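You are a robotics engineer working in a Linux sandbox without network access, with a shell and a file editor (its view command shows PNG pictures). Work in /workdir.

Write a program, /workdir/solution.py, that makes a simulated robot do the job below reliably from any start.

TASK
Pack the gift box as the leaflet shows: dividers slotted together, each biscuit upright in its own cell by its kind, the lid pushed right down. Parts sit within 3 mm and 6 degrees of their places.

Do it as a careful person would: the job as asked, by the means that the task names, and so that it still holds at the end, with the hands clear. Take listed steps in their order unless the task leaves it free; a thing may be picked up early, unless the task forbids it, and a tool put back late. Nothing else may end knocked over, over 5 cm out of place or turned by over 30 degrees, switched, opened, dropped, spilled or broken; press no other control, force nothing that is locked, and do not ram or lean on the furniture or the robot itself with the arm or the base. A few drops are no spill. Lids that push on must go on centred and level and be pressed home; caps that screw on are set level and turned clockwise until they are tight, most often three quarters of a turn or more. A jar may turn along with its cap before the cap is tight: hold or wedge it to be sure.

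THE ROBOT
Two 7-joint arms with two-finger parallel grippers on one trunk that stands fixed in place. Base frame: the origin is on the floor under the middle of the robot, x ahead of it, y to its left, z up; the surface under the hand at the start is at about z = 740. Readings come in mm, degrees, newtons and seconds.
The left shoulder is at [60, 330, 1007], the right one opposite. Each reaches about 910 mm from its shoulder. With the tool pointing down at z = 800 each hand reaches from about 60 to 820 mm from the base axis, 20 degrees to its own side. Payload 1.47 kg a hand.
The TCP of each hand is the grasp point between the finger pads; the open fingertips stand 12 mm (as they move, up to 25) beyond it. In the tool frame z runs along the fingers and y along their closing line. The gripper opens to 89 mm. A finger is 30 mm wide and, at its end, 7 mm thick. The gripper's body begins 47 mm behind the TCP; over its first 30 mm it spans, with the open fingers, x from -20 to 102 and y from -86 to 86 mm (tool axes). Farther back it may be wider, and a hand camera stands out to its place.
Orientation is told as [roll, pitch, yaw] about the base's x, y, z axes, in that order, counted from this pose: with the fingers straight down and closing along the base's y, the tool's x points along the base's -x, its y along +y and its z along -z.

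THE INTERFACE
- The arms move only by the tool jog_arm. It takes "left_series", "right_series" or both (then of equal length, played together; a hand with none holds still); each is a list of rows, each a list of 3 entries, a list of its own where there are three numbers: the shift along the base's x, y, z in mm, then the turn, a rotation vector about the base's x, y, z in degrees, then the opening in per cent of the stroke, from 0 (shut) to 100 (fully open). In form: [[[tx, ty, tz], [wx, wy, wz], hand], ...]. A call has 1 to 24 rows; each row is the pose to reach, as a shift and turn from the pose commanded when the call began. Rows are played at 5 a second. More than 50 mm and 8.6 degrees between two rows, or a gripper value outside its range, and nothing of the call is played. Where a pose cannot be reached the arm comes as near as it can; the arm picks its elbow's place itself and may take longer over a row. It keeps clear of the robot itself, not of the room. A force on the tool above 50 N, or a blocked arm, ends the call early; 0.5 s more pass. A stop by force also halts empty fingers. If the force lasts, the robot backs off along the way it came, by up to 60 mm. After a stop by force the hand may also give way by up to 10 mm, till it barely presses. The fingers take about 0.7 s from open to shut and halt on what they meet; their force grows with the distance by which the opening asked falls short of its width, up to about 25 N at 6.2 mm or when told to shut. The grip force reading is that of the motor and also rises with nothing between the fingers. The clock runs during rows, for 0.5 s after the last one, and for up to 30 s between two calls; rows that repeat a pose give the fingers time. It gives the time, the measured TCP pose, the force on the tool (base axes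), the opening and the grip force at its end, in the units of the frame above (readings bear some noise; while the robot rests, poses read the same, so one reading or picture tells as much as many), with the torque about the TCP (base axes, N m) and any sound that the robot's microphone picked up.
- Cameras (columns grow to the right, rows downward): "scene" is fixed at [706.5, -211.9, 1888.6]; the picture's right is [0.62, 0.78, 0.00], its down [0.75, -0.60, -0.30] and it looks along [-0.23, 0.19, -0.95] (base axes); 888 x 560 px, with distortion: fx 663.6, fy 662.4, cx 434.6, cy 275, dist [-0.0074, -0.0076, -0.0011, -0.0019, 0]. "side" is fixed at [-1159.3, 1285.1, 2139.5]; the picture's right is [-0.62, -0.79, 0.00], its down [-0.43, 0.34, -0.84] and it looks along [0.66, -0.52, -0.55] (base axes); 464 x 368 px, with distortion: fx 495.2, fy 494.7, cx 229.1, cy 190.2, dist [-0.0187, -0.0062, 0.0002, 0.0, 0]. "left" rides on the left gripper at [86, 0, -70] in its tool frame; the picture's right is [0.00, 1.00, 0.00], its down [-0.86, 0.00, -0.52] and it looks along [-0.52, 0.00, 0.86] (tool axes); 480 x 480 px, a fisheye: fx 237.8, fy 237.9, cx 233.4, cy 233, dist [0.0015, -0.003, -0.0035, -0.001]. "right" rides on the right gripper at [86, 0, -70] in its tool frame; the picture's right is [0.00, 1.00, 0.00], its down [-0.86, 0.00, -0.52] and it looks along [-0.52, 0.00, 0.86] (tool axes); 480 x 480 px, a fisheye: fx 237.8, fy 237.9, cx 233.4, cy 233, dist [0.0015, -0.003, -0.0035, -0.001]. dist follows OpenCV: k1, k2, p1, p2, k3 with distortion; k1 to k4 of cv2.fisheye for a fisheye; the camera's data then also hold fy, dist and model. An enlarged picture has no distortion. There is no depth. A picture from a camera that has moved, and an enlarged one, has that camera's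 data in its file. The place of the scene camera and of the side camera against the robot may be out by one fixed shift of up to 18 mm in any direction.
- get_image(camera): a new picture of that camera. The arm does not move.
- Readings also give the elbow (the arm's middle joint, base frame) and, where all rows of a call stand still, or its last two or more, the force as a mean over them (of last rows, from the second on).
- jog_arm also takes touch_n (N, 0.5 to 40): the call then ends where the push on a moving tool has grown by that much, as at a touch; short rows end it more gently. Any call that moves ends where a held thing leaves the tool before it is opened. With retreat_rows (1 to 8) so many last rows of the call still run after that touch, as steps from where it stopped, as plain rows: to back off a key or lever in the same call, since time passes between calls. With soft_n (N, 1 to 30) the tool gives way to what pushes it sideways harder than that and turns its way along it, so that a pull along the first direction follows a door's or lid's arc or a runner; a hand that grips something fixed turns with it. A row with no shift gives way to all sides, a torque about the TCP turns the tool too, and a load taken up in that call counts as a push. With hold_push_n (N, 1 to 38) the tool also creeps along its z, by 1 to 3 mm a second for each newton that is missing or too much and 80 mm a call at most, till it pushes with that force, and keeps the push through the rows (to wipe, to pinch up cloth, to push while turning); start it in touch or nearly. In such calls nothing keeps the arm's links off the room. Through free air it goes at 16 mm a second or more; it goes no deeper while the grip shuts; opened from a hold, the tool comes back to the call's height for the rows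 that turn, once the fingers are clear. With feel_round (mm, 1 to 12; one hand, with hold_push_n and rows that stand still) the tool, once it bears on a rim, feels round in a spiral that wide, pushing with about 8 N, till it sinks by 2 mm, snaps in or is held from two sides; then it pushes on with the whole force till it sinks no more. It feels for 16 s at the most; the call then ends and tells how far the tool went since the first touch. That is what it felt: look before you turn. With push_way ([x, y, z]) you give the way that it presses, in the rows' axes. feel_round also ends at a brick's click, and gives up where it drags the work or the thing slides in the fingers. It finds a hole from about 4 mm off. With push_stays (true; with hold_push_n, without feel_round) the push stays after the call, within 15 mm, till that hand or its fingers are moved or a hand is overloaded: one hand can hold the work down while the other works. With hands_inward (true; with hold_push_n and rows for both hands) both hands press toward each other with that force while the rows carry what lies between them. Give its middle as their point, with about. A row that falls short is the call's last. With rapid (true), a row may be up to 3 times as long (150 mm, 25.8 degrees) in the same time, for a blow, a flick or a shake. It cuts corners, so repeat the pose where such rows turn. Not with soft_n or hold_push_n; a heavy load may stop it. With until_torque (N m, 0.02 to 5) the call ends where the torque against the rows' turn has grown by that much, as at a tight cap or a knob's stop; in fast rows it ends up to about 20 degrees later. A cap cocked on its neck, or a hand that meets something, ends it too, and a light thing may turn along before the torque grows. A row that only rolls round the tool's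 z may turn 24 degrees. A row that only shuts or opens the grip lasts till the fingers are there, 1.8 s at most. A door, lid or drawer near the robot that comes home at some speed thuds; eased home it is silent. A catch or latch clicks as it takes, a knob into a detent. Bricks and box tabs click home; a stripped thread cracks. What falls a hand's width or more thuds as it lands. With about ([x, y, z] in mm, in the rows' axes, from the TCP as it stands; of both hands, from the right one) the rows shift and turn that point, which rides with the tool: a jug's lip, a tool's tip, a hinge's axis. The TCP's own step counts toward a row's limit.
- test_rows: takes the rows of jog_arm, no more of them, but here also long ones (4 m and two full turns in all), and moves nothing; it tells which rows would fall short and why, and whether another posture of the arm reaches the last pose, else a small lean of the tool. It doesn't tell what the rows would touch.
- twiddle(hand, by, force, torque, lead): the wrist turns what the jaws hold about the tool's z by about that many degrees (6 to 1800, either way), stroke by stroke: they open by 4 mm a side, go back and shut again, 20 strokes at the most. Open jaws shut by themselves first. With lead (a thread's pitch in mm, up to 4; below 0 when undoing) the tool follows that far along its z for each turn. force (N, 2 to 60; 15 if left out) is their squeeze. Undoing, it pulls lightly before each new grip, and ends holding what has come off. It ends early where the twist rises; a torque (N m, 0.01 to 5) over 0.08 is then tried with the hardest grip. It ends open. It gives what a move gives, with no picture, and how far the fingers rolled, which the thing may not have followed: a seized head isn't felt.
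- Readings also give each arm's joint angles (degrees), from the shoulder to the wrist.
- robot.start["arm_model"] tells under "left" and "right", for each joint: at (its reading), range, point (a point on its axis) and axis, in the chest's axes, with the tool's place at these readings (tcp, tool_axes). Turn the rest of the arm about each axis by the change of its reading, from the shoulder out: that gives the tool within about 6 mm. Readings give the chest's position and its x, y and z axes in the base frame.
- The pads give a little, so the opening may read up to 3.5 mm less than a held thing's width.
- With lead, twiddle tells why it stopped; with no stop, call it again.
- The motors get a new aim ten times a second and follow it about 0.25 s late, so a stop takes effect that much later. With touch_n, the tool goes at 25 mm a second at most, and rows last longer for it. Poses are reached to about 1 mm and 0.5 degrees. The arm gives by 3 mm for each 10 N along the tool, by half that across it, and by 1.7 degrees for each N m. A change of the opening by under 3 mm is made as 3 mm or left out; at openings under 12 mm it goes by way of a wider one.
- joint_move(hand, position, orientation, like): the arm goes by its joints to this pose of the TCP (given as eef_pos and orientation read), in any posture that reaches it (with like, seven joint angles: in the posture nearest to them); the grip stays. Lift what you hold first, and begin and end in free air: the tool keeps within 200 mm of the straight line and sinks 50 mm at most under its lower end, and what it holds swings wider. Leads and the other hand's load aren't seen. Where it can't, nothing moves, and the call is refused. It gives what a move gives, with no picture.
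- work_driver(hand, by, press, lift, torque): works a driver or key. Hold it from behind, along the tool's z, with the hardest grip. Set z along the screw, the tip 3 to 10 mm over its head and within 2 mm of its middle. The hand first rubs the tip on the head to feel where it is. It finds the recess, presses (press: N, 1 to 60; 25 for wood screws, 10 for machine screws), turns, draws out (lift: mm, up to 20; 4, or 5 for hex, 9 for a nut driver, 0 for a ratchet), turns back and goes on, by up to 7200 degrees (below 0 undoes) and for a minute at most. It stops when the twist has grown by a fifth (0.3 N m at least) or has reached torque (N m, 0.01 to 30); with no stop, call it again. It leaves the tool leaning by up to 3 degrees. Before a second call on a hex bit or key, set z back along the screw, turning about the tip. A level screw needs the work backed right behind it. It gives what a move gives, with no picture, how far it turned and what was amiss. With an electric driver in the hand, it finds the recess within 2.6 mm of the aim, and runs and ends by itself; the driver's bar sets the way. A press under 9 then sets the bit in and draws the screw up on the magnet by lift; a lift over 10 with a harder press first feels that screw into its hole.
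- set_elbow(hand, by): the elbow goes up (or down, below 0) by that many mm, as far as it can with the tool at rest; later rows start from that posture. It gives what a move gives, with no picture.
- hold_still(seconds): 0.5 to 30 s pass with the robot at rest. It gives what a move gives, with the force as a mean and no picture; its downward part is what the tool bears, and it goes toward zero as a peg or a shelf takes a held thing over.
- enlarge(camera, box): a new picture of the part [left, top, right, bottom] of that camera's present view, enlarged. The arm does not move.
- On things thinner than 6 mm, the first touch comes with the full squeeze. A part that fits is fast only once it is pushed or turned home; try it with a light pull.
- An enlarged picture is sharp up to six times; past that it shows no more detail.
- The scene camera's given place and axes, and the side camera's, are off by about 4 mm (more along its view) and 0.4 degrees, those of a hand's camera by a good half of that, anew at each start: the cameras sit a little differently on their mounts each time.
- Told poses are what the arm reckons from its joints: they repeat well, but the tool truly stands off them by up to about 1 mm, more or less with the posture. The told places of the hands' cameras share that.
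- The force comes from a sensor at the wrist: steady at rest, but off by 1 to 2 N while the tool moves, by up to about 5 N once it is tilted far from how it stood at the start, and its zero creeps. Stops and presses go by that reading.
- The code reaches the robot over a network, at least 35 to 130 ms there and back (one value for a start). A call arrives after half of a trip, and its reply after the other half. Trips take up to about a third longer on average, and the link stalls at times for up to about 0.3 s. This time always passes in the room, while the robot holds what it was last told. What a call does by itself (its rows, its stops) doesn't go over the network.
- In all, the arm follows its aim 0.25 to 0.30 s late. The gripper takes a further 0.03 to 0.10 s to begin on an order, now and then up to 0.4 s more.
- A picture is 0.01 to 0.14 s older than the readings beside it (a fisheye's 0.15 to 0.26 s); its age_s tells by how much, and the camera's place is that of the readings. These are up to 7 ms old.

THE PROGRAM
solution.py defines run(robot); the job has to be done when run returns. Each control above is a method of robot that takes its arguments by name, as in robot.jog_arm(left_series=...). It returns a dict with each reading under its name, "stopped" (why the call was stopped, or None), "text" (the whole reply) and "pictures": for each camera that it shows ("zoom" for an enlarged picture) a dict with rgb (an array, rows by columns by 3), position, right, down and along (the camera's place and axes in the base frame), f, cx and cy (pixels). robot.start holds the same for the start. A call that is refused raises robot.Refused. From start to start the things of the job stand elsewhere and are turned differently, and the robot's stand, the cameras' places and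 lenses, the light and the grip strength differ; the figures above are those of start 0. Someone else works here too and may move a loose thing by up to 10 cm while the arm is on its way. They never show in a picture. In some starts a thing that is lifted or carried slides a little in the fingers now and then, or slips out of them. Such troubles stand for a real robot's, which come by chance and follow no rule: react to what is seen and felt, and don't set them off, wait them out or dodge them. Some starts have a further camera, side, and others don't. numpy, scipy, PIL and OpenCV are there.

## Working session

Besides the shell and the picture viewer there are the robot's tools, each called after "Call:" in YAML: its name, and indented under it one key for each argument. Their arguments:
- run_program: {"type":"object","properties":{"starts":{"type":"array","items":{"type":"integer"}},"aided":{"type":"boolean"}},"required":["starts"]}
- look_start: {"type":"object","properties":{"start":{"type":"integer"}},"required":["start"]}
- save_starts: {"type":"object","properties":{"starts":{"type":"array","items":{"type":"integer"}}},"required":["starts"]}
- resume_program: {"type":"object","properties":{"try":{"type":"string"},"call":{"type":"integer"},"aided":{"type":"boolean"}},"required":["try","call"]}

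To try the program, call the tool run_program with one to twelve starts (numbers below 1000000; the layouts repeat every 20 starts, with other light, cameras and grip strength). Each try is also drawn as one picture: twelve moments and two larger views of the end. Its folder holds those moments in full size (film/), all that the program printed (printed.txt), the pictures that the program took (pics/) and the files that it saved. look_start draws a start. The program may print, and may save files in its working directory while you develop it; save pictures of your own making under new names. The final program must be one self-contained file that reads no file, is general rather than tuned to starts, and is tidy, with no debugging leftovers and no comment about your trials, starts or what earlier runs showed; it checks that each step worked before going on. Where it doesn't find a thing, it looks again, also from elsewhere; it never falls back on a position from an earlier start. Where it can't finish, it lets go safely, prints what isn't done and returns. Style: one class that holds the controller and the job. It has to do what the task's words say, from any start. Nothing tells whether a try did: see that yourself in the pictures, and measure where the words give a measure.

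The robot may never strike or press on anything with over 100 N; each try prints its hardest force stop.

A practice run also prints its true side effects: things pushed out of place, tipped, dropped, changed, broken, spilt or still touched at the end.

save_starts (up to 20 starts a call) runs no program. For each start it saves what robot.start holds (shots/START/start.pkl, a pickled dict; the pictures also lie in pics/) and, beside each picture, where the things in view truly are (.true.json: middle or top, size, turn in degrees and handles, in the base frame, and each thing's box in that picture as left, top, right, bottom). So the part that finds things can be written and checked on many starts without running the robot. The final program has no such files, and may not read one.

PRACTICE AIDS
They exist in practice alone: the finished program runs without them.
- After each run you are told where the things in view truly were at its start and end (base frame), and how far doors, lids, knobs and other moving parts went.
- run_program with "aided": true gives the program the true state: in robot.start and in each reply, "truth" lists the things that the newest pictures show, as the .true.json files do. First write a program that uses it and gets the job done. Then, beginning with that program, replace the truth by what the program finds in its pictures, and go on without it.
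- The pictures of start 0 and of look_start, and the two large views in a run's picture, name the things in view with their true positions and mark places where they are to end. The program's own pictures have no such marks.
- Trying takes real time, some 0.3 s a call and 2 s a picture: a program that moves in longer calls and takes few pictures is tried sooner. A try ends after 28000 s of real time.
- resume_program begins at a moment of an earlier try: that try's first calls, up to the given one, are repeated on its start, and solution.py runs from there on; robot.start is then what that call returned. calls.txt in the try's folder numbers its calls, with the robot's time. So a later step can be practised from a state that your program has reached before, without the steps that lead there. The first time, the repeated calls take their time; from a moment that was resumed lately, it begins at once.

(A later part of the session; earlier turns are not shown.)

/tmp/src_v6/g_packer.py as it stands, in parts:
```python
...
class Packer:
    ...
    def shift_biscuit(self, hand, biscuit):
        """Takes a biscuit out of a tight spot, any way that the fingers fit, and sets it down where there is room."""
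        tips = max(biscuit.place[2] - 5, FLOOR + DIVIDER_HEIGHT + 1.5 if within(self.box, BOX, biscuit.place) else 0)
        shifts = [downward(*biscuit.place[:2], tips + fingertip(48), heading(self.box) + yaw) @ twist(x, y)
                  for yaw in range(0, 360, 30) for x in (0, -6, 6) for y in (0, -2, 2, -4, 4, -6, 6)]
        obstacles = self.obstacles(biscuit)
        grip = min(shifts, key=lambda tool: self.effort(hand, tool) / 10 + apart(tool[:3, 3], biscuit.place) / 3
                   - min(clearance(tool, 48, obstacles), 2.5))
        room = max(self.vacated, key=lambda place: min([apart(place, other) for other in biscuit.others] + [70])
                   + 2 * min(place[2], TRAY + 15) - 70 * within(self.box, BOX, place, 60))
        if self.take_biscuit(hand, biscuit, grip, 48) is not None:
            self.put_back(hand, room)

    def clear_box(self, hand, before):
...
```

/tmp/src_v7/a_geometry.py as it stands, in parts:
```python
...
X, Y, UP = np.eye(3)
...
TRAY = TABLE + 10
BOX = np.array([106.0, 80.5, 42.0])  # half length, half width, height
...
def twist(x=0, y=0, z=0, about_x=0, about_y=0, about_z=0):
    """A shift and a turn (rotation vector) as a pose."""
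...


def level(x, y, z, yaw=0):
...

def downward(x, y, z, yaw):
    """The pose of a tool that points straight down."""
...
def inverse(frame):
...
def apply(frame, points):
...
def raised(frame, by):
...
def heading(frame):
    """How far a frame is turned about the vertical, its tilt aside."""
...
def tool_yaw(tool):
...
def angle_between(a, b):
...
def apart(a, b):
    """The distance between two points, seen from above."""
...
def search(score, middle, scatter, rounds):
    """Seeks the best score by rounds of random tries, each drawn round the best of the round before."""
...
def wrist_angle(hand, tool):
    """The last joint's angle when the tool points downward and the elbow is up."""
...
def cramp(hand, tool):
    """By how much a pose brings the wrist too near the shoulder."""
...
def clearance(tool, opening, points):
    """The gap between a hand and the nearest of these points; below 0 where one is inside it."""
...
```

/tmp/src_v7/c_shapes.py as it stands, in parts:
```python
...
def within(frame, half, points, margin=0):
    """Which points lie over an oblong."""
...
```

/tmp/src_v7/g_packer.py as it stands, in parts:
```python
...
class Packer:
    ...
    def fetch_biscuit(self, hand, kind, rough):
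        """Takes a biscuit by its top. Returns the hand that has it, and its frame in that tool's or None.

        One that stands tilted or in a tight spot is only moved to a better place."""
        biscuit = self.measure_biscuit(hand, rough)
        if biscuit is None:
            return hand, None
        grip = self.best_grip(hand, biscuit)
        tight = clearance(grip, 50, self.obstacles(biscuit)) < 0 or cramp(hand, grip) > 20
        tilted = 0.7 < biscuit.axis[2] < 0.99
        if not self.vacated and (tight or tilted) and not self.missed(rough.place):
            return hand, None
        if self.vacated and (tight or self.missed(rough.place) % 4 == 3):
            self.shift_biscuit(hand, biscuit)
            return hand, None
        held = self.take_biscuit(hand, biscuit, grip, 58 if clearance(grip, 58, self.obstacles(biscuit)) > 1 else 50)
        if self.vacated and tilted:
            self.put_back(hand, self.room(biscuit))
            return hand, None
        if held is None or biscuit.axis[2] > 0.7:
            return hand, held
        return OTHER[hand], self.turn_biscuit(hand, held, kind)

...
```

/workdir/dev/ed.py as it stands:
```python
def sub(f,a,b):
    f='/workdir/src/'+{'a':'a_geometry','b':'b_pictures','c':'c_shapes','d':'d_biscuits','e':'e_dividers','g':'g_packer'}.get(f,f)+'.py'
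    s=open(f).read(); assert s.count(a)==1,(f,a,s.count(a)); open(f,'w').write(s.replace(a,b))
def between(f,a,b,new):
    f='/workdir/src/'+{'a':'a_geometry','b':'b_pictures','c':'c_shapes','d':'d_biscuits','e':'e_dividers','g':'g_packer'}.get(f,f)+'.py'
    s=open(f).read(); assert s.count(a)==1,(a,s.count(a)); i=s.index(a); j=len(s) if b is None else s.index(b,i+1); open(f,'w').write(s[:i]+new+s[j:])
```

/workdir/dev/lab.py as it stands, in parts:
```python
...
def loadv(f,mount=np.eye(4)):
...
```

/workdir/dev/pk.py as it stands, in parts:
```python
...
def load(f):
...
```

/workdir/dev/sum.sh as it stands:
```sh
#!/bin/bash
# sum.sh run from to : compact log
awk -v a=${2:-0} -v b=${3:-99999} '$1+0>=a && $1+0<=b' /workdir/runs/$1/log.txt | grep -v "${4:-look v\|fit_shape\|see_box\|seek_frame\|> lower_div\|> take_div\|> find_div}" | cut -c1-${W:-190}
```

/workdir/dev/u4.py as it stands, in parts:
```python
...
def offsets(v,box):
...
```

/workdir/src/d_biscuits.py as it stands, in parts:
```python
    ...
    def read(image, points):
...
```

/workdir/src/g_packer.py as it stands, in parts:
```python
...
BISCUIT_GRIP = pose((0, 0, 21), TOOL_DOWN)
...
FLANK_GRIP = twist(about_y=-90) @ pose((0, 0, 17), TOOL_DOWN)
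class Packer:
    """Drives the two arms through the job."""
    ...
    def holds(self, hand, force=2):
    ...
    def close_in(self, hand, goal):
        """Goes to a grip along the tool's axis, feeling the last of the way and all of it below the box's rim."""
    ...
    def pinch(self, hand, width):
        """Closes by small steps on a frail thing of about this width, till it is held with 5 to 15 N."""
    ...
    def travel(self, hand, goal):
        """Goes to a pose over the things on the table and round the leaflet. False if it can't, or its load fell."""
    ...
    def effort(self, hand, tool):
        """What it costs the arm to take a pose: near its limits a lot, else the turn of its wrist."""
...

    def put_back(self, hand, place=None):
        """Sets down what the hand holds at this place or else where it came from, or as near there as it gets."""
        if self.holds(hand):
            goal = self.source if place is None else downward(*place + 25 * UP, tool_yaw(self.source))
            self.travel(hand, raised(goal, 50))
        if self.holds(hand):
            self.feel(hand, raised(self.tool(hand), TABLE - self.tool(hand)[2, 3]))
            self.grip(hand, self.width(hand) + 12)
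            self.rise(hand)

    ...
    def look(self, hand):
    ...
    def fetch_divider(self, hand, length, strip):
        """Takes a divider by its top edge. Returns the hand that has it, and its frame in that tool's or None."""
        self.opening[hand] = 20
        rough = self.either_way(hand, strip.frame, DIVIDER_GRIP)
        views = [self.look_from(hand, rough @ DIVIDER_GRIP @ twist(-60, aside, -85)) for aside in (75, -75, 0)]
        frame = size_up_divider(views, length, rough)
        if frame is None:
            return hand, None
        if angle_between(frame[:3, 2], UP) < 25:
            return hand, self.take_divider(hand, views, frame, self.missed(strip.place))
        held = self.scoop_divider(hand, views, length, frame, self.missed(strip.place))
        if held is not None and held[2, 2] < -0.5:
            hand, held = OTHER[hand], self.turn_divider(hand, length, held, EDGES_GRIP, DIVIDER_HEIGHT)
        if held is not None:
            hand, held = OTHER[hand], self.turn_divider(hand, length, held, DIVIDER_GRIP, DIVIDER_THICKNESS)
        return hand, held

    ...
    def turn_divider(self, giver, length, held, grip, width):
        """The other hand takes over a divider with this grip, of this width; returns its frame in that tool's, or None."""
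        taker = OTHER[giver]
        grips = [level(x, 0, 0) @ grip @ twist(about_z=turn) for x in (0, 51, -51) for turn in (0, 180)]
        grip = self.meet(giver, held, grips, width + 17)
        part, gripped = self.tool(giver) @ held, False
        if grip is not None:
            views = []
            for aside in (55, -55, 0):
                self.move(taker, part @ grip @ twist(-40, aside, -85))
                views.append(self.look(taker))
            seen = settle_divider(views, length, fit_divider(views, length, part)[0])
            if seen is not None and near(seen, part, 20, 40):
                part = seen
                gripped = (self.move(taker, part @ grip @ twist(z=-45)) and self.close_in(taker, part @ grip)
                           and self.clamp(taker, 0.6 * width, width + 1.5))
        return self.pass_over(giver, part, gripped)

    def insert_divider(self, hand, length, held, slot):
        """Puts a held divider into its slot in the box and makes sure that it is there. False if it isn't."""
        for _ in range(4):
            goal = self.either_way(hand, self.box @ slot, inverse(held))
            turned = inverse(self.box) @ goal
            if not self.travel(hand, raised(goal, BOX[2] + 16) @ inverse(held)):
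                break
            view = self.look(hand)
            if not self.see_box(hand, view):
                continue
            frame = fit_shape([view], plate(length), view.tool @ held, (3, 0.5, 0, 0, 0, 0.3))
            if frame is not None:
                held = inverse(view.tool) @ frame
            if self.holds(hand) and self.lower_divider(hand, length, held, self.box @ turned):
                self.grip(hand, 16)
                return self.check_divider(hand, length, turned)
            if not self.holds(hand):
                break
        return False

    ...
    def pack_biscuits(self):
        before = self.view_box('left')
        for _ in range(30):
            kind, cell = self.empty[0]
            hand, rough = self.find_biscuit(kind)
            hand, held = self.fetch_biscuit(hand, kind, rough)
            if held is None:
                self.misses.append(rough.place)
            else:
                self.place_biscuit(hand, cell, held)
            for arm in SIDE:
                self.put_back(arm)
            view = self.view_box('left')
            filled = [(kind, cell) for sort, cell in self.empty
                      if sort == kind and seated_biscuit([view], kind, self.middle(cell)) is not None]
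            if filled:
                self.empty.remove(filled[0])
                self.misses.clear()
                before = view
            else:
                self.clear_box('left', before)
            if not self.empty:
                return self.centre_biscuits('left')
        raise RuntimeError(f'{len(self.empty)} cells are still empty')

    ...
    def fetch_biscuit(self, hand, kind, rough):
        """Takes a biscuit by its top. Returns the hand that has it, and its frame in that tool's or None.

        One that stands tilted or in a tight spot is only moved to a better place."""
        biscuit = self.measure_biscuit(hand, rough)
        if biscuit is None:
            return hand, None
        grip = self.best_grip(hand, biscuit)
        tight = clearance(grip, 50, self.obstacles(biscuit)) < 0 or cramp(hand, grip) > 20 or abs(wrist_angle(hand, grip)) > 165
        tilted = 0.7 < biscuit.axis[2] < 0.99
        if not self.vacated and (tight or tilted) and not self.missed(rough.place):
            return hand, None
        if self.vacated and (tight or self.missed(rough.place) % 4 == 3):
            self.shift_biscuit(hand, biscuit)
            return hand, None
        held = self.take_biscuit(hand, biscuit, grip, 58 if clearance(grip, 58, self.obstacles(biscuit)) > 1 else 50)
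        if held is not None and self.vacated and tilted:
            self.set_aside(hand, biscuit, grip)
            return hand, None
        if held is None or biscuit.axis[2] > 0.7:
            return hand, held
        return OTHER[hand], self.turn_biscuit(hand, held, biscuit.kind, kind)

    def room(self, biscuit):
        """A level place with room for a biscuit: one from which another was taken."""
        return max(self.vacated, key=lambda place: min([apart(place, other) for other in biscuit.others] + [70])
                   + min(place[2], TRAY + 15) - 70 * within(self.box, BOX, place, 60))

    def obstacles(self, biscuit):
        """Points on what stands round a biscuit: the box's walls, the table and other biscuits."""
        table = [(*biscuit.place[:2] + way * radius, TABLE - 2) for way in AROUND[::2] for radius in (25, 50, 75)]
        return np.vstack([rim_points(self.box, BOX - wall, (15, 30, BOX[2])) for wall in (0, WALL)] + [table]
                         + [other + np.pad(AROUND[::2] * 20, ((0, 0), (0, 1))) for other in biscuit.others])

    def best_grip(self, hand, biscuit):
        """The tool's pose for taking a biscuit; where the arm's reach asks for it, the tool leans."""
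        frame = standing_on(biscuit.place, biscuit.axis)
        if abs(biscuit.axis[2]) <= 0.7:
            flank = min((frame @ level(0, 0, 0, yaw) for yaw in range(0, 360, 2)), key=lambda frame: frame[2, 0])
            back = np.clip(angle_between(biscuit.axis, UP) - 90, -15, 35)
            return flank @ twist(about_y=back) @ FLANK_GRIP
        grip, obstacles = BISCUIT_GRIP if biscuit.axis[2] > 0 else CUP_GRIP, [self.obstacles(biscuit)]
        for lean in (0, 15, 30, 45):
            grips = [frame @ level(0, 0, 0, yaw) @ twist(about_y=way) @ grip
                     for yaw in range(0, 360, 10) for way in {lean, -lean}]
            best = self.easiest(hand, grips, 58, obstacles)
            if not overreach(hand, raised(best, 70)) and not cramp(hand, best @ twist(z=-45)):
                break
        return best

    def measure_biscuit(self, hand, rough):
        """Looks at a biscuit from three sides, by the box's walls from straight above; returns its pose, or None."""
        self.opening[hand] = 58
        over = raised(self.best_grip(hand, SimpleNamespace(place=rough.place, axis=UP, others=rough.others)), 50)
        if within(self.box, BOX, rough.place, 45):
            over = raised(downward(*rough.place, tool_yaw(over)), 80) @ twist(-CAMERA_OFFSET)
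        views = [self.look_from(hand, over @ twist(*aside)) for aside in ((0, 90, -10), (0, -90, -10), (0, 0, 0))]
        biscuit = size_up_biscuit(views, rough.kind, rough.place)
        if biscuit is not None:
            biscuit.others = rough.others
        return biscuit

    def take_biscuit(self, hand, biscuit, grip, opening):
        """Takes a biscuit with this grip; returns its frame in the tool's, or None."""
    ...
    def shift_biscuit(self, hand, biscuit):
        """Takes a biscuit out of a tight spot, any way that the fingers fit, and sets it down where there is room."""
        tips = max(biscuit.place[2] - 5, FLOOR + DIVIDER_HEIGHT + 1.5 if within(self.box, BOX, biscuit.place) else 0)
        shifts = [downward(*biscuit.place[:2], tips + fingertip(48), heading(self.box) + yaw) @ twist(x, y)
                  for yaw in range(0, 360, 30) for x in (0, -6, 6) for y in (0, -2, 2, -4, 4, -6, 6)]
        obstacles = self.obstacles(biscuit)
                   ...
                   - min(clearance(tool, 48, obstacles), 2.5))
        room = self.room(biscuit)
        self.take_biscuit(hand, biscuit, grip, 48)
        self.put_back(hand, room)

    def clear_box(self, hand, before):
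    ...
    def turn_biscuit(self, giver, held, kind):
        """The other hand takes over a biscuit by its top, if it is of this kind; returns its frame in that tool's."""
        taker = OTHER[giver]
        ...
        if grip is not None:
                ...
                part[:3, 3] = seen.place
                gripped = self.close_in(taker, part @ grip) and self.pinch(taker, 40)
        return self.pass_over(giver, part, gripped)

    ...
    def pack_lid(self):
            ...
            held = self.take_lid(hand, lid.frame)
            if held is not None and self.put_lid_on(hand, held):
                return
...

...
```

View /workdir/v/m.png

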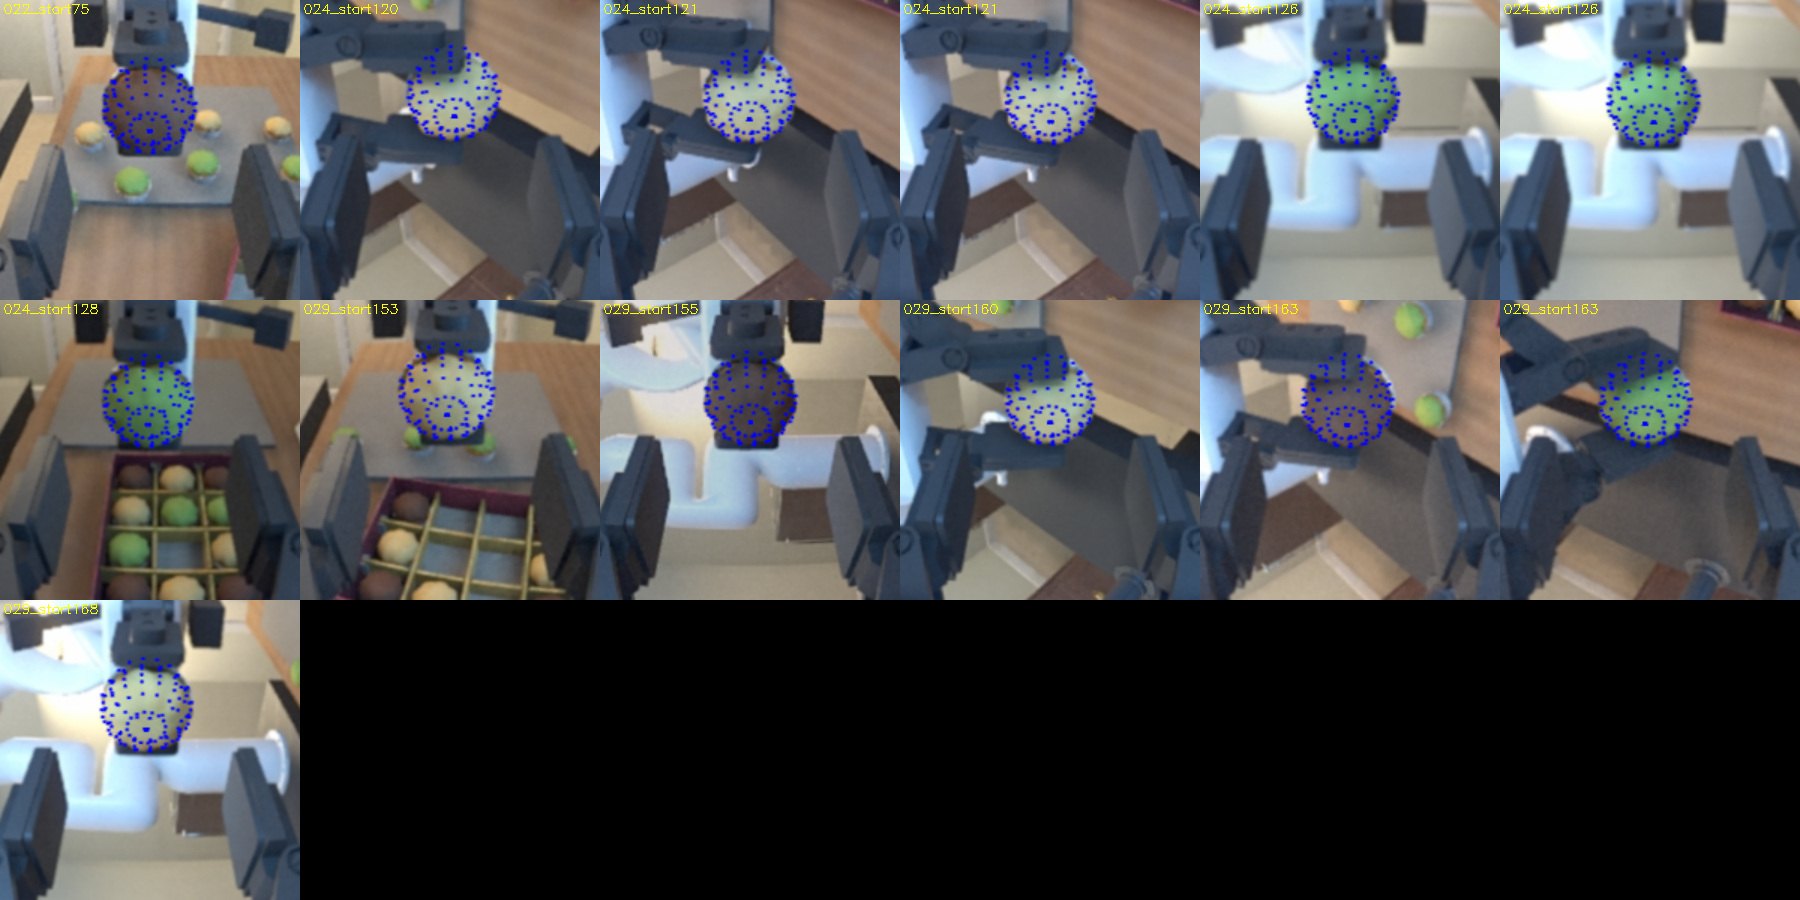

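```bash
cd /workdir; python3 - <<'E'
exec(open('dev/ed.py').read())
sub('g',"self.turn_biscuit(hand, held, biscuit.kind, kind)","self.turn_biscuit(hand, held, kind)")
sub('g',"""        if abs(biscuit.axis[2]) <= 0.7:
            flank = min((frame @ level(0, 0, 0, yaw) for yaw in range(0, 360, 2)), key=lambda frame: frame[2, 0])
            back = np.clip(angle_between(biscuit.axis, UP) - 90, -15, 35)
            return flank @ twist(about_y=back) @ FLANK_GRIP
""","""        if -0.9 < biscuit.axis[2] <= 0.7:
            flank = min((frame @ level(0, 0, 0, yaw) for yaw in range(0, 360, 2)), key=lambda frame: frame[2, 0])
            return flank @ twist(about_y=min(90 - angle_between(biscuit.axis, UP), 0)) @ FLANK_GRIP
""")
between('g',"    def room(self, biscuit):","    def obstacles(self",'''    def set_aside(self, hand, biscuit):
        """Sets a held biscuit down where another was taken and there is room, turned so that it is easy to take."""
        place = max(self.vacated, key=lambda place: min([apart(place, other) for other in biscuit.others] + [70])
                    + min(place[2], TRAY + 15) - 70 * within(self.box, BOX, place, 60)) + 25 * UP
        yaws = np.array([tool_yaw(self.source), tool_yaw(biscuit.grip)])
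        turn = min(range(0, 360, 30), key=lambda turn: sum(self.effort(hand, downward(*place, yaw)) for yaw in yaws + turn))
        self.put_back(hand, downward(*place, yaws[0] + turn))

''')
sub('g',"""        room = self.room(biscuit)
        self.take_biscuit(hand, biscuit, grip, 48)
        self.put_back(hand, room)
""","""        if self.take_biscuit(hand, biscuit, grip, 48) is not None:
            self.set_aside(hand, biscuit)
""")
sub('g','''    def put_back(self, hand, place=None):
        """Sets down what the hand holds at this place or else where it came from, or as near there as it gets."""
        if self.holds(hand):
            goal = self.source if place is None else downward(*place + 25 * UP, tool_yaw(self.source))
            self.travel(hand, raised(goal, 50))
''','''    def put_back(self, hand, goal=None):
        """Sets down what the hand holds at this pose or else where it came from, or as near there as it gets."""
        if self.holds(hand):
            self.travel(hand, raised(self.source if goal is None else goal, 50))
''')
sub('g',"""        grip = self.best_grip(hand, biscuit)
        tight = clearance(grip, 50, self.obstacles(biscuit)) < 0 or cramp(hand, grip) > 20 or abs(wrist_angle(hand, grip)) > 165
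""","""        grip, obstacles = biscuit.grip, self.obstacles(biscuit)
        tight = clearance(grip, 50, obstacles) < 0 or cramp(hand, grip) > 20 or abs(wrist_angle(hand, grip)) > 165
""")
sub('g',"58 if clearance(grip, 58, self.obstacles(biscuit)) > 1 else 50","58 if clearance(grip, 58, obstacles) > 1 else 50")
sub('g',"self.set_aside(hand, biscuit, grip)","self.set_aside(hand, biscuit)")
sub('g',"""            biscuit.others = rough.others
        return biscuit
""","""            biscuit.others = rough.others
            biscuit.grip = self.best_grip(hand, biscuit)
        return biscuit
""")
sub('g',"""        if grip is not None:
            view = self.look(taker)
            fits""","""        if grip is not None:
            part, view = part @ grip @ inverse(BISCUIT_GRIP), self.look(taker)
            fits""")
sub('g',"gripped = self.close_in(taker, part @ grip) and self.pinch(taker, 40)","gripped = self.close_in(taker, part @ BISCUIT_GRIP) and self.pinch(taker, 40)")
E
cat > /tmp/t.py <<'E'
exec(open('/workdir/dev/lab.py').read())
exec(open('/workdir/src/g_packer.py').read())
p=Packer.__new__(Packer)
for phi in (76,95,134,150):
    ax=twist(about_y=phi)[:3,2]
    g=p.best_grip('left',SimpleNamespace(place=np.array([500,300,770.]),axis=ax,others=[]))
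    print(phi,ax,'tool z',g[:3,2],'tool x',g[:3,0],g[:3,3])
E
python3 /tmp/t.py; W=200 dev/sum.sh 029_start163 1500 9999 "fit_shape\|see_box\|seek_biscuits" | grep -n "centre_biscuits" ; python3 dev/res.py 029 | grep "^163" | cut -c1-200
```

```text
76 [0.97 0.   0.24] tool z [ 0.24 -0.   -0.97] tool x [-0.97  0.   -0.24] [495.89 300.02 786.5 ]
95 [ 1.    0.   -0.09] tool z [ 0.    0.02 -1.  ] tool x [-1.  0.  0.] [500.   299.72 787.  ]
134 [ 0.72  0.   -0.69] tool z [ 0.   -0.01 -1.  ] tool x [-1.   -0.01  0.  ] [500.   300.16 787.  ]
150 [ 0.5   0.   -0.87] tool z [ 0.   -0.01 -1.  ] tool x [-1.   -0.01  0.  ] [500.   300.09 787.  ]
280:2156.0 > centre_biscuits left
341:2230.1 < centre_biscuits = None
163 off 3.1 2.2 1.5 n10 DROP0.6@308 clear_box@314 measureB-@374 clear_box@385 turnB@432 DROP0.85@650 clear_box@655 shiftB@735 clear_box@760 turnB@799 turnB-@822 clear_box@842 turnB@893 turnB-@917 clea
```

```bash
cd /workdir; W=210 dev/sum.sh 029_start163 2155 2232 "fit_shape\|see_box\|seek_biscuits\|look v" | cut -c1-200; cat dev/u4.py | head -30; cat dev/dg.py | head -30
```

```text
2156.0   seated_biscuit [v325] pistachio [510.  -56.8 760. ] = [511.5 -56.2 760. ]
2156.0 > centre_biscuits left
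2161.5   seated_biscuit [v326 v327] chocolate [ 556.9 -112.1  760. ] = [ 558.3 -110.6  760. ]
2161.5   seated_biscuit [v326 v327] chocolate [562.4 -10.3 760. ] = [561.8 -10.9 760. ]
2161.5   seated_biscuit [v326 v327] vanilla [559.6 -61.2 760. ] = [560.8 -61.5 760. ]
2161.5 > drag_biscuit left [ 558.3 -110.6  760. ] [ 556.9 -112.1  760. ]
2163.7   call 1147 left [558.4, -110.5, 803.3] [-0.1, 0.0, 86.7] F [-0.1, -0.7, 0.8] M [0.09, -0.02, -0.02] w 0.0 
2170.7 < drag_biscuit = None
2174.4   seated_biscuit [v328 v329] chocolate [ 556.7 -111.6  760. ] = [ 556.3 -111.1  760. ]
2174.4   seated_biscuit [v328 v329] chocolate [562.1  -9.7 760. ] = [561.8 -10.2 760. ]
2174.4   seated_biscuit [v328 v329] vanilla [559.4 -60.6 760. ] = [560.3 -60.4 760. ]
2177.7   seated_biscuit [v330 v331] vanilla [511.6  -7.4 760. ] = [511.1  -6.3 760. ]
2177.7   seated_biscuit [v330 v331] pistachio [ 506.1 -109.3  760. ] = [ 505.6 -108.5  760. ]
2177.7   seated_biscuit [v330 v331] pistachio [508.8 -58.3 760. ] = [508.4 -55.1 760. ]
2177.7 > drag_biscuit left [508.4 -55.1 760. ] [508.8 -58.3 760. ]
2179.8   call 1161 left [508.2, -55.4, 807.9] [0.1, -0.2, 87.0] F [-0.1, -0.6, 0.8] M [0.06, -0.01, 0.0] w 0.0 stopped in row 7 (left hand): the force on the tool changed by as much as was asked; the 
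2183.6 < drag_biscuit = None
2187.3   seated_biscuit [v332 v333] vanilla [511.3  -7.4 760. ] = [510.5  -6.5 760. ]
2187.3   seated_biscuit [v332 v333] pistachio [ 505.9 -109.3  760. ] = [ 505.4 -108.6  760. ]
2187.3   seated_biscuit [v332 v333] pistachio [508.6 -58.4 760. ] = [507.5 -55.5 760. ]
2187.3 > drag_biscuit left [507.5 -55.5 760. ] [508.6 -58.4 760. ]
2189.4   call 1169 left [508.1, -56.5, 806.9] [0.1, 0.3, 87.0] F [-0.3, -0.5, 0.8] M [0.06, -0.05, -0.02] w 0.0 stopped in row 7 (left hand): the force on the tool changed by as much as was asked; the
2193.3 < drag_biscuit = None
2196.9   seated_biscuit [v334 v335] vanilla [511.4  -7.7 760. ] = [510.8  -7.  760. ]
2196.9   seated_biscuit [v334 v335] pistachio [ 506.  -109.5  760. ] = [ 505.4 -108.7  760. ]
2196.9   seated_biscuit [v334 v335] pistachio [508.7 -58.6 760. ] = [504.3 -57.9 760. ]
2196.9 > drag_biscuit left [504.3 -57.9 760. ] [508.7 -58.6 760. ]
2198.9   call 1177 left [504.9, -57.8, 803.1] [0.3, 0.2, 87.0] F [-0.2, -0.5, 0.8] M [0.06, -0.03, -0.01] w 0.0 
2205.9 < drag_biscuit = None
2209.5   seated_biscuit [v336 v337] vanilla [511.3  -7.5 760. ] = [510.5  -6.6 760. ]
2209.5   seated_biscuit [v336 v337] pistachio [ 505.8 -109.3  760. ] = [ 505.1 -108.5  760. ]
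2209.5   seated_biscuit [v336 v337] pistachio [508.5 -58.4 760. ] = [506.4 -57.9 760. ]
2209.5 > drag_biscuit left [506.4 -57.9 760. ] [508.5 -58.4 760. ]
2212.3   call 1187 left [506.8, -57.3, 803.9] [0.0, -0.1, 87.0] F [-0.2, -0.6, 0.9] M [0.08, -0.03, -0.01] w 0.0 
2220.1 < drag_biscuit = None
2223.6   seated_biscuit [v338 v339] vanilla [511.6  -7.3 760. ] = [510.8  -6.5 760. ]
2223.6   seated_biscuit [v338 v339] pistachio [ 506.3 -109.2  760. ] = [ 505.6 -108.3  760. ]
2223.6   seated_biscuit [v338 v339] pistachio [508.9 -58.3 760. ] = [508.2 -58.5 760. ]
2226.8   seated_biscuit [v340 v341] vanilla [ 455.6 -107.   760. ] = [ 454.5 -106.6  760. ]
2226.8   seated_biscuit [v340 v341] pistachio [460.7  -5.2 760. ] = [460.6  -3.9 760. ]
2226.8   seated_biscuit [v340 v341] pistachio [458.1 -56.1 760. ] = [459.3 -56.6 760. ]
2230.1   seated_biscuit [v342 v343] chocolate [ 404.2 -104.4  760. ] = [ 405.  -104.6  760. ]
2230.1   seated_biscuit [v342 v343] chocolate [409.4  -2.6 760. ] = [409.6  -1.8 760. ]
2230.1   seated_biscuit [v342 v343] vanilla [406.8 -53.5 760. ] = [407.9 -53.6 760. ]
2230.1 < centre_biscuits = None
2230.1 < pack_biscuits = None
2230.1 > pack_lid
exec(open('/workdir/dev/lab.py').read())
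def offsets(v,box):
    tb=[t for t in v.truth if t['name']=='gift box'][0]
    D=[t for t in v.truth if 'divider' in t['name']]
    c=np.mean([tb['centre'][:2]]+[t['centre'][:2] for t in D],0)
    TB=level(*c,740,heading(box)); out={}
    for t in v.truth:
        if 'bisc' in t['name'] and within(TB,BOX,t['centre']) and t['centre'][2]<765:
            p=apply(inverse(TB),t['centre'])[:2]; k,cell=min([(k,c) for k in CELLS for c in CELLS[k]],key=lambda c:apart(c[1],p))
            out[k,cell]=p-cell
    return out
if __name__=='__main__':
  for r,ns in (('022_start75',range(133,144)),('021_start46',range(118,140)),('020_start53',range(1,30)),('019_start41',range(95,125))):
    for n in ns:
        try: v=L(r,n)
        except Exception: continue
        d=pickle.load(open(f'runs/{r}/v{n}.pkl','rb'))
        if not v.truth or v.eye[2]>1010 or apart(v.eye,d['box'][:3,3])>90: continue
        box=fit_shape([v],BOX_SHAPE,d['box'],(10,10,0,0,0,5))
        if box is None: continue
        o=offsets(v,box)
        if len(o)<9: continue
        s=''
        for (k,c),e in o.items():
            if v.eye[2]<960 and abs(apply(inverse(box),v.eye)[0]-c[0])<40:
                b=fit_biscuit([v],k,apply(box,(*c,20)),UP,np.diag([2.5,2.5,0]),0,6); m=apply(inverse(box),b.place)[:2]-c
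                s+=' %s[%.1f %.1f]'%(k[0],*(m-e))
        print(r[-2:],n,'true off',np.sort([np.hypot(*e) for e in o.values()]).round(1)[::-1][:6],'meas err',s)
exec(open('/workdir/dev/lab.py').read())
import re,os
# true effect of every drag
for r in sorted(glob.glob('/workdir/runs/02[347]_*')):
    L_=open(r+'/log.txt').read().split('\n'); out=[]
    lastv=None; pend=[]
    for l in L_:
        m=re.search(r'look v(\d+)',l)
        if m:
            n=int(m[1])
            if pend:
                a=pickle.load(open(f'{r}/v{lastv}.pkl','rb'))['truth']; b=pickle.load(open(f'{r}/v{n}.pkl','rb'))['truth']
                for p,g in pend:
                    ta=min(a,key=lambda t:np.linalg.norm(t['centre']-p)); tb=min(b,key=lambda t:np.linalg.norm(t['centre']-p))
                    if np.linalg.norm(ta['centre']-p)>6 or np.linalg.norm(tb['centre']-p)>8: continue
                    d=g-p; mv=np.subtract(tb['centre'],ta['centre'])
                    out.append('%.1f>%.1f'%(np.linalg.norm(d),mv@unit(d)))
                pend=[]
            lastv=n
        m=re.search(r'> drag_biscuit \w+ \[(.*?)\] \[(.*?)\]',l)
        if m: pend.append((np.array(m[1].split(),float),np.array(m[2].split(),float)))
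    if out: print(r.split('/')[-1],' '.join(out))
```

```bash
cd /workdir; cat > /tmp/t.py <<'E'
exec(open('/workdir/dev/u4.py').read().split("if __name__")[0])
import os,re
r='/workdir/runs/029_start163'
for n in (326,328,334,338,340,342,343,344,348,350):
    try: v=loadv(f'{r}/v{n}')
    except Exception: continue
    box=pickle.load(open(f'{r}/v{n}.pkl','rb'))['box']
    tb=[t for t in v.truth if t['name']=='gift box'][0]
    print(n,heading(box).round(1),box[:2,3],tb['centre'],tb['yaw'],{(k[0][0],k[1]):e.round(1).tolist() for k,e in offsets(v,box).items() if np.hypot(*e)>1.5})
print([(t['name'],t['centre'],t['yaw'],t['tilt']) for t in v.truth])
E
python3 /tmp/t.py
```

```text
326 177.1 [484.49 -55.52] [485.0, -56.0, 761.0] -3.0 {('c', (-76.5, 51)): [-2.4, -1.4], ('p', (25.5, 0)): [-1.9, 1.7], ('c', (-76.5, -51)): [-0.4, 1.5], ('v', (76.5, 0)): [-1.8, 1.3]}
328 176.9 [483.25 -57.08] [485.0, -56.0, 761.0] -3.0 {('p', (25.5, 0)): [-1.9, 1.8], ('v', (76.5, 0)): [-1.8, 1.5]}
334 177.0 [483.15 -57.01] [485.0, -56.0, 761.0] -3.0 {('p', (25.5, 0)): [-1.9, 1.7], ('v', (76.5, 0)): [-1.8, 1.4], ('p', (-25.5, 0)): [4.1, 0.4]}
338 176.9 [483.09 -57.05] [485.0, -56.0, 761.0] -3.0 {('p', (25.5, 0)): [-1.9, 1.8], ('v', (76.5, 0)): [-1.8, 1.5]}
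340 177.0 [483.47 -56.93] [485.0, -56.0, 761.0] -3.0 {('p', (25.5, 0)): [-1.9, 1.7], ('v', (76.5, 0)): [-1.8, 1.4]}
342 177.1 [483.61 -57.37] [485.0, -56.0, 761.0] -3.0 {('p', (25.5, 0)): [-1.9, 1.7], ('c', (-76.5, -51)): [-0.4, 1.6], ('v', (76.5, 0)): [-1.8, 1.3]}
343 177.2 [483.73 -57.27] [485.0, -56.0, 761.0] -3.0 {('p', (25.5, 0)): [-1.9, 1.7], ('c', (-76.5, -51)): [-0.5, 1.7], ('v', (76.5, 0)): [-1.8, 1.2]}
344 177.1 [483.22 -57.37] [485.0, -56.0, 761.0] -3.0 {('p', (25.5, 0)): [-1.9, 1.7], ('c', (-76.5, -51)): [-0.4, 1.5], ('v', (76.5, 0)): [-1.8, 1.3]}
348 176.9 [484.56 -56.07] [485.0, -56.0, 761.0] -3.0 {('p', (25.5, 0)): [-1.9, 1.8], ('v', (76.5, 0)): [-1.8, 1.6]}
350 176.9 [484.56 -56.07] [485.0, -56.0, 761.0] -3.0 {('p', (25.5, 0)): [-1.9, 1.8], ('v', (76.5, 0)): [-1.8, 1.6]}
[('gift box', [485.0, -56.0, 761.0], -3.0, 0), ('long divider', [485.0, -30.0, 756.0], -3.0, 0), ('long divider', [482.0, -81.0, 756.0], -3.0, 0), ('short divider', [535.0, -58.0, 756.0], -93.0, 0), ('short divider', [432.0, -53.0, 756.0], -93.0, 8), ('short divider', [483.0, -55.0, 756.0], -93.0, 0), ('chocolate sandwich biscuit', [558.0, -110.0, 760.0], 84.0, 0), ('vanilla sandwich biscuit', [512.0, -5.0, 760.0], -52.0, 0), ('pistachio sandwich biscuit', [460.0, -56.0, 760.0], -73.0, 0), ('chocolate sandwich biscuit', [563.0, -10.0, 760.0], 157.0, 0), ('vanilla sandwich biscuit', [456.0, -105.0, 760.0], -169.0, 0), ('pistachio sandwich biscuit', [461.0, -3.0, 760.0], -133.0, 0), ('pistachio sandwich biscuit', [507.0, -108.0, 760.0], -109.0, 0), ('vanilla sandwich biscuit', [409.0, -53.0, 760.0], 175.0, 0), ('chocolate sandwich biscuit', [411.0, -1.0, 760.0], 74.0, 0), ('pistachio sandwich biscuit', [509.0, -58.0, 760.0], -34.0, 0)]
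```

```bash
cd /workdir; cat > dev/dt.py <<'E'
exec(open('/workdir/dev/lab.py').read())
import os,re
# when packed dividers lean
for r in sorted(sum([glob.glob('/workdir/runs/%s_*'%a) for a in sys.argv[1:]],[])):
    ns=sorted(int(f[1:-4]) for f in os.listdir(r) if re.match(r'v\d+\.pkl',f))
    if not ns: continue
    hist=[];last=None
    for n in ns[::2]+ns[-1:]:
        try: t=pickle.load(open(f'{r}/v{n}.pkl','rb'))['truth']
        except Exception: continue
        if not t: continue
        b=[x for x in t if x['name']=='gift box']
        if not b: continue
        s=tuple(sorted((x['name'][0],x['tilt']) for x in t if 'divider' in x['name'] and apart(x['centre'],b[0]['centre'])<60 and x['centre'][2]<758 and x['tilt']>1))
        if s!=last and (s or last): hist.append('%d:%s'%(n,','.join('%s%d'%x for x in s) or '-'))
        last=s
    print(r[14:],ns[-1],' '.join(hist))
E
python3 dev/dt.py 022 023 024 027 029 | cut -c1-200
```

```text
022_start60 104 71:l2 81:s2 101:-
022_start61 75 31:s5 61:s9 71:l2,s8
022_start62 127 31:s2 121:-
022_start63 50 31:s3 37:s2
022_start65 7 
022_start67 47 
022_start68 16 
022_start70 113 33:s3,s3 79:s2 89:-
022_start71 39 23:l2
022_start73 16 
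022_start75 149 
022_start77 31 
023_start100 58 51:s2
023_start101 76 76:s2,s5
023_start102 98 
023_start103 81 81:s3
023_start104 45 45:s2,s3
023_start105 51 31:l2 35:- 45:s2 51:s7
023_start106 55 23:l14 37:- 55:s4
023_start107 47 41:s4 47:s8
023_start108 51 
023_start109 53 
023_start110 117 
023_start111 48 39:s3
024_start120 173 35:s3 41:s7 91:s6 173:s4
024_start121 194 101:s5 111:s4 131:s3 193:s2
024_start122 148 41:s4 47:- 71:s2 147:-
024_start123 168 41:s4,s5 113:s3,s3 119:s3,s4 167:s3,s3
024_start124 157 35:s6 41:s4 59:s3 157:s2
024_start126 141 41:s2 141:-
024_start128 168 41:s4 115:- 129:s2,s10 167:s9
024_start130 150 35:s2 41:s7 65:s4 131:s3 149:s2
024_start132 63 35:s2 41:s7 47:s2 53:s3
024_start135 46 
024_start136 141 41:s6,s6 49:s4 141:s3
024_start137 135 35:s3 41:s4 135:s3
027_start142 91 
027_start145 156 59:s3,s7 113:s2,s7 155:s7
027_start147 184 39:s6 45:s4 53:s3 61:s2 69:- 83:s9,s9
027_start149 187 35:s9 49:s7
027_start150 168 69:s7 167:s4
027_start151 144 39:s3 143:s2
027_start152 83 51:s5 53:s6 59:-
027_start153 156 71:s2
027_start154 117 
027_start155 140 53:s2
027_start158 140 39:s3 45:s4 139:s3
027_start159 147 51:s3 147:s2
029_start142 217 115:s4,s4 123:s2,s4 217:s3
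029_start147 154 41:s4 49:s6 55:s2 153:-
029_start149 152 49:s2,s4 141:s4 145:s3 151:s2
029_start152 157 51:s2,s5 59:s2 149:-
029_start153 373 83:s6,s8 91:s3,s5 115:s4 281:s6 283:s4
029_start154 176 75:s3,s7 141:s3,s5 157:s3,s4 175:s2,s3
029_start155 187 55:s2 67:s8 75:s7 81:-
029_start160 298 41:s3,s6 123:s3,s5
029_start161 158 41:s2,s7 47:s2,s3 157:s2
029_start163 353 35:s2 41:s8 325:s3,s8 333:s2,s8 335:s8 353:s7
029_start164 153 
029_start168 156 133:s7 137:s6,s8 141:s7 145:s10 153:s8
```

```bash
cd /workdir; cat > dev/dt2.py <<'E'
exec(open('/workdir/dev/lab.py').read())
import os,re
for a in sys.argv[1:]:
    r='/workdir/runs/'+a; print(a); last=None; ev=[]
    for l in open(r+'/log.txt'):
        w=l.split()
        if len(w)>2 and w[1]=='>' and w[2] in ('lower_divider','check_divider','place_biscuit','drag_biscuit','put_lid_on','shift_biscuit','take_divider'): ev.append(w[2][:5]+(re.search(r'\[.*?\]',l)[0].replace(' ','_') if w[2]=='place_biscuit' else ''))
        if len(w)>1 and w[1]=='DROP': ev.append('DROP')
        m=re.search(r'look v(\d+)',l)
        if not m: continue
        d=pickle.load(open(f'{r}/v{m[1]}.pkl','rb')); t=d['truth']
        b=[x for x in t or [] if x['name']=='gift box']
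        if not b or d['box'] is None: continue
        B=level(*b[0]['centre'][:2],740,heading(d['box']))
        D=sorted([(x['name'][0],*apply(inverse(B),x['centre'])[:2].round(1),x['tilt']) for x in t if 'divider' in x['name'] and apart(x['centre'],b[0]['centre'])<60 and x['centre'][2]<758],key=lambda x:(x[0],round(x[1]/20),x[2]))
        key=[(x[0],x[3]) for x in D]
        if key!=last and len(D)>=3:
            print('  v%s %s'%(m[1],w[0]),' '.join(ev[-3:]),'|',' '.join('%s%+.1f/%d'%(x[0],x[1]-51*round(x[1]/51),x[3]) for x in D)); ev=[]; last=key
E
python3 dev/dt2.py 027_start145 027_start147 027_start149 024_start128 027_start150 029_start161| cut -c1-170; python3 - <<'E'
import json,glob
print(json.load(open(glob.glob('/workdir/shots/0/pics/*scene*.true.json')[0])))
E
```

```text
027_start145
  v45 281.5 lower lower check | l-1.0/0 l-0.9/0 s-1.0/0
  v51 317.4 take_ lower check | l-0.8/0 l-1.0/0 s+0.0/0 s+0.6/0
  v58 357.6 take_ lower check | l+1.2/0 l+0.6/0 s+0.4/0 s-0.1/3 s+1.6/7
  v113 635.3 place[25.50_51] place[-25.50_-51] place[-25.50_51] | l+1.1/0 l+0.8/0 s+0.4/0 s-0.1/2 s+1.6/7
  v155 851.9 drag_ drag_ put_l | l+1.1/0 l+0.7/0 s+0.4/0 s-0.1/1 s+1.6/7
027_start147
  v28 151.9 take_ lower check | l+0.5/0 l+0.5/0 s+1.3/0
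  v39 211.2 take_ lower check | l-0.2/0 l-0.7/0 s+0.4/6 s+0.5/0
  v45 257.7  | l-2.0/0 l-0.8/0 s-0.5/4 s+0.1/0
  v53 312.2  | l-0.4/0 l-0.5/0 s+0.4/3 s-0.3/0
  v60 359.6  | l-1.5/0 l-0.7/0 s+0.0/2 s+0.3/0
  v71 441.4  | l+0.1/0 l-3.2/0 s-1.9/0 s-1.5/0
  v82 501.7 take_ lower check | l+1.4/0 l+0.8/0 s+0.0/0 s+0.4/9 s+1.3/9
027_start149
  v28 154.9 take_ lower check | l+1.0/0 l+1.0/0 s+2.0/0
  v35 190.8 take_ lower check | l-1.0/0 l-1.1/0 s+0.0/9 s+0.0/0
  v49 285.1 DROP lower check | l+1.0/0 l+1.0/0 s+1.0/0 s+1.0/0 s+1.1/7
  v130 712.2 place[25.50_51] place[-25.50_-51] place[-25.50_51] | l+1.0/0 l+1.0/1 s+1.0/0 s+1.0/0 s+1.1/7
  v161 897.0 drag_ drag_ drag_ | l+1.0/0 l+1.0/0 s+1.0/0 s+1.0/0 s+1.1/7
024_start128
  v28 147.7 take_ lower check | l-0.5/0 l-0.4/0 s+0.0/0
  v34 182.1 take_ lower check | l-0.6/0 l-1.4/0 s+0.0/1 s+0.0/0
  v40 218.0 take_ lower check | l+0.5/0 l+0.5/0 s+0.0/0 s+0.0/0 s+1.0/4
  v61 329.3 place[76.50_51] place[76.50_-51] place[-76.50_51] | l+0.5/0 l+0.5/0 s+0.0/1 s+0.0/0 s+1.0/4
  v104 557.5 place[25.50_51] place[-25.50_-51] place[-25.50_51] | l+0.5/0 l+0.5/0 s+0.0/0 s+0.0/0 s+1.0/4
  v115 614.0 place[25.50_-51] place[25.50_0] DROP | l+0.5/0 l+0.5/1 s-1.0/0 s-0.0/0 s+2.0/1
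  v128 699.2 shift shift shift | l+0.5/0 l+0.5/0 s-1.0/2 s+0.0/0 s+1.0/10
  v167 929.0 put_l DROP put_l | l+1.5/0 l+1.5/0 s+0.0/1 s+1.0/0 s+1.0/9
027_start150
  v38 204.3 take_ lower check | l+0.6/0 l+0.4/0 s-0.0/0
  v62 329.5 take_ lower check | l-0.4/0 l-0.6/0 s-0.0/1 s+0.0/0
  v68 361.6 take_ lower check | l+0.7/0 l+0.3/0 s+0.0/0 s+0.0/0 s+1.0/7
  v167 874.9 drag_ drag_ put_l | l+0.6/0 l+0.4/0 s+0.0/0 s+0.0/0 s+1.0/4
029_start161
  v28 152.0 take_ lower check | l-1.1/0 l-0.9/0 s+0.0/0
  v34 184.8 take_ lower check | l-1.1/0 l-0.9/0 s-1.0/1 s+0.0/0
  v40 217.7 take_ lower check | l+0.9/0 l+1.1/0 s-0.1/0 s-0.0/2 s+1.0/7
  v47 252.8 place[76.50_51] | l+0.8/0 l+1.2/0 s-0.1/0 s-0.0/2 s+1.0/3
  v157 810.1 put_l DROP put_l | l+0.8/0 l+1.2/0 s+0.9/0 s+0.0/1 s+1.0/2
{'time_s': 0.0, 'things': [{'name': 'gift box', 'centre': [531.0, 58.0, 761.0], 'size': [212.0, 161.0, 42.0], 'yaw': 41.0, 'tilt': 0, 'foot_top_z': [740.0, 782.0], 'box': [428, 245, 563, 358]}, {'name': 'long divider', 'centre': [297.0, -251.0, 762.0], 'size': [204.0, 3.0, 24.0], 'yaw': -90.0, 'tilt': 0, 'foot_top_z': [750.0, 774.0], 'box': [223, 269, 323, 344]}, {'name': 'long divider', 'centre': [328.0, -252.0, 762.0], 'size': [204.0, 3.0, 24.0], 'yaw': -90.0, 'tilt': 0, 'foot_top_z': [750.0, 774.0], 'box': [232, 283, 333, 357]}, {'name': 'short divider', 'centre': [359.0, -252.0, 762.0], 'size': [153.0, 3.0, 24.0], 'yaw': -90.0, 'tilt': 0, 'foot_top_z': [750.0, 774.0], 'box': [256, 305, 331, 362]}, {'name': 'short divider', 'centre': [390.0, -252.0, 762.0], 'size': [153.0, 3.0, 24.0], 'yaw': -90.0, 'tilt': 0, 'foot_top_z': [750.0, 774.0], 'box': [266, 318, 342, 376]}, {'name': 'short divider', 'centre': [421.0, -252.0, 762.0], 'size': [153.0, 3.0, 24.0], 'yaw': -90.0, 'tilt': 0, 'foot_top_z': [750.0, 774.0], 'box':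 [276, 332, 352, 390]}, {'name': 'chocolate sandwich biscuit', 'centre': [336.0, 472.0, 766.0], 'size': [42.0, 42.0, 32.0], 'yaw': -41.0, 'tilt': 0, 'foot_top_z': [750.0, 782.0], 'box': [582, 85, 605, 108]}, {'name': 'vanilla sandwich biscuit', 'centre': [351.0, 364.0, 766.0], 'size': [42.0, 42.0, 32.0], 'yaw': 112.0, 'tilt': 0, 'foot_top_z': [750.0, 782.0], 'box': [546, 121, 568, 144]}, {'name': 'pistachio sandwich biscuit', 'centre': [349.0, 279.0, 766.0], 'size': [42.0, 42.0, 32.0], 'yaw': 135.0, 'tilt': 0, 'foot_top_z': [750.0, 782.0], 'box': [511, 145, 534, 169]}, {'name': 'chocolate sandwich biscuit', 'centre': [429.0, 447.0, 766.0], 'size': [42.0, 42.0, 32.0], 'yaw': 158.0, 'tilt': 0, 'foot_top_z': [750.0, 782.0], 'box': [606, 125, 629, 148]}, {'name': 'vanilla sandwich biscuit', 'centre': [427.0, 362.0, 766.0], 'size': [42.0, 42.0, 32.0], 'yaw': -179.0, 'tilt': 0, 'foot_top_z': [750.0, 782.0], 'box': [572, 150, 595, 173]}, {'name': 'pistachio sandwich biscuit', 'centre': [424.0, 245.0, 766.0], 'size': [42.0, 42.0, 32.0], 'yaw': 53.0, 'tilt': 0, 'foot_top_z': [750.0, 782.0], 'box': [524, 184, 547, 208]}, {'name': 'pistachio sandwich biscuit', 'centre': [515.0, 246.0, 766.0], 'size': [42.0, 42.0, 32.0], 'yaw': 170.0, 'tilt': 0, 'foot_top_z': [750.0, 782.0], 'box': [557, 219, 581, 243]}, {'name': 'vanilla sandwich biscuit', 'centre': [503.0, 360.0, 766.0], 'size': [42.0, 42.0, 32.0], 'yaw': -110.0, 'tilt': 0, 'foot_top_z': [750.0, 782.0], 'box': [598, 179, 622, 202]}, {'name': 'chocolate sandwich biscuit', 'centre': [505.0, 445.0, 766.0], 'size': [42.0, 42.0, 32.0], 'yaw': -87.0, 'tilt': 0, 'foot_top_z': [750.0, 782.0], 'box': [632, 154, 656, 177]}, {'name': 'pistachio sandwich biscuit', 'centre': [593.0, 270.0, 766.0], 'size': [42.0, 42.0, 32.0], 'yaw': -37.0, 'tilt':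 0, 'foot_top_z': [750.0, 782.0], 'box': [596, 243, 621, 267]}]}
```

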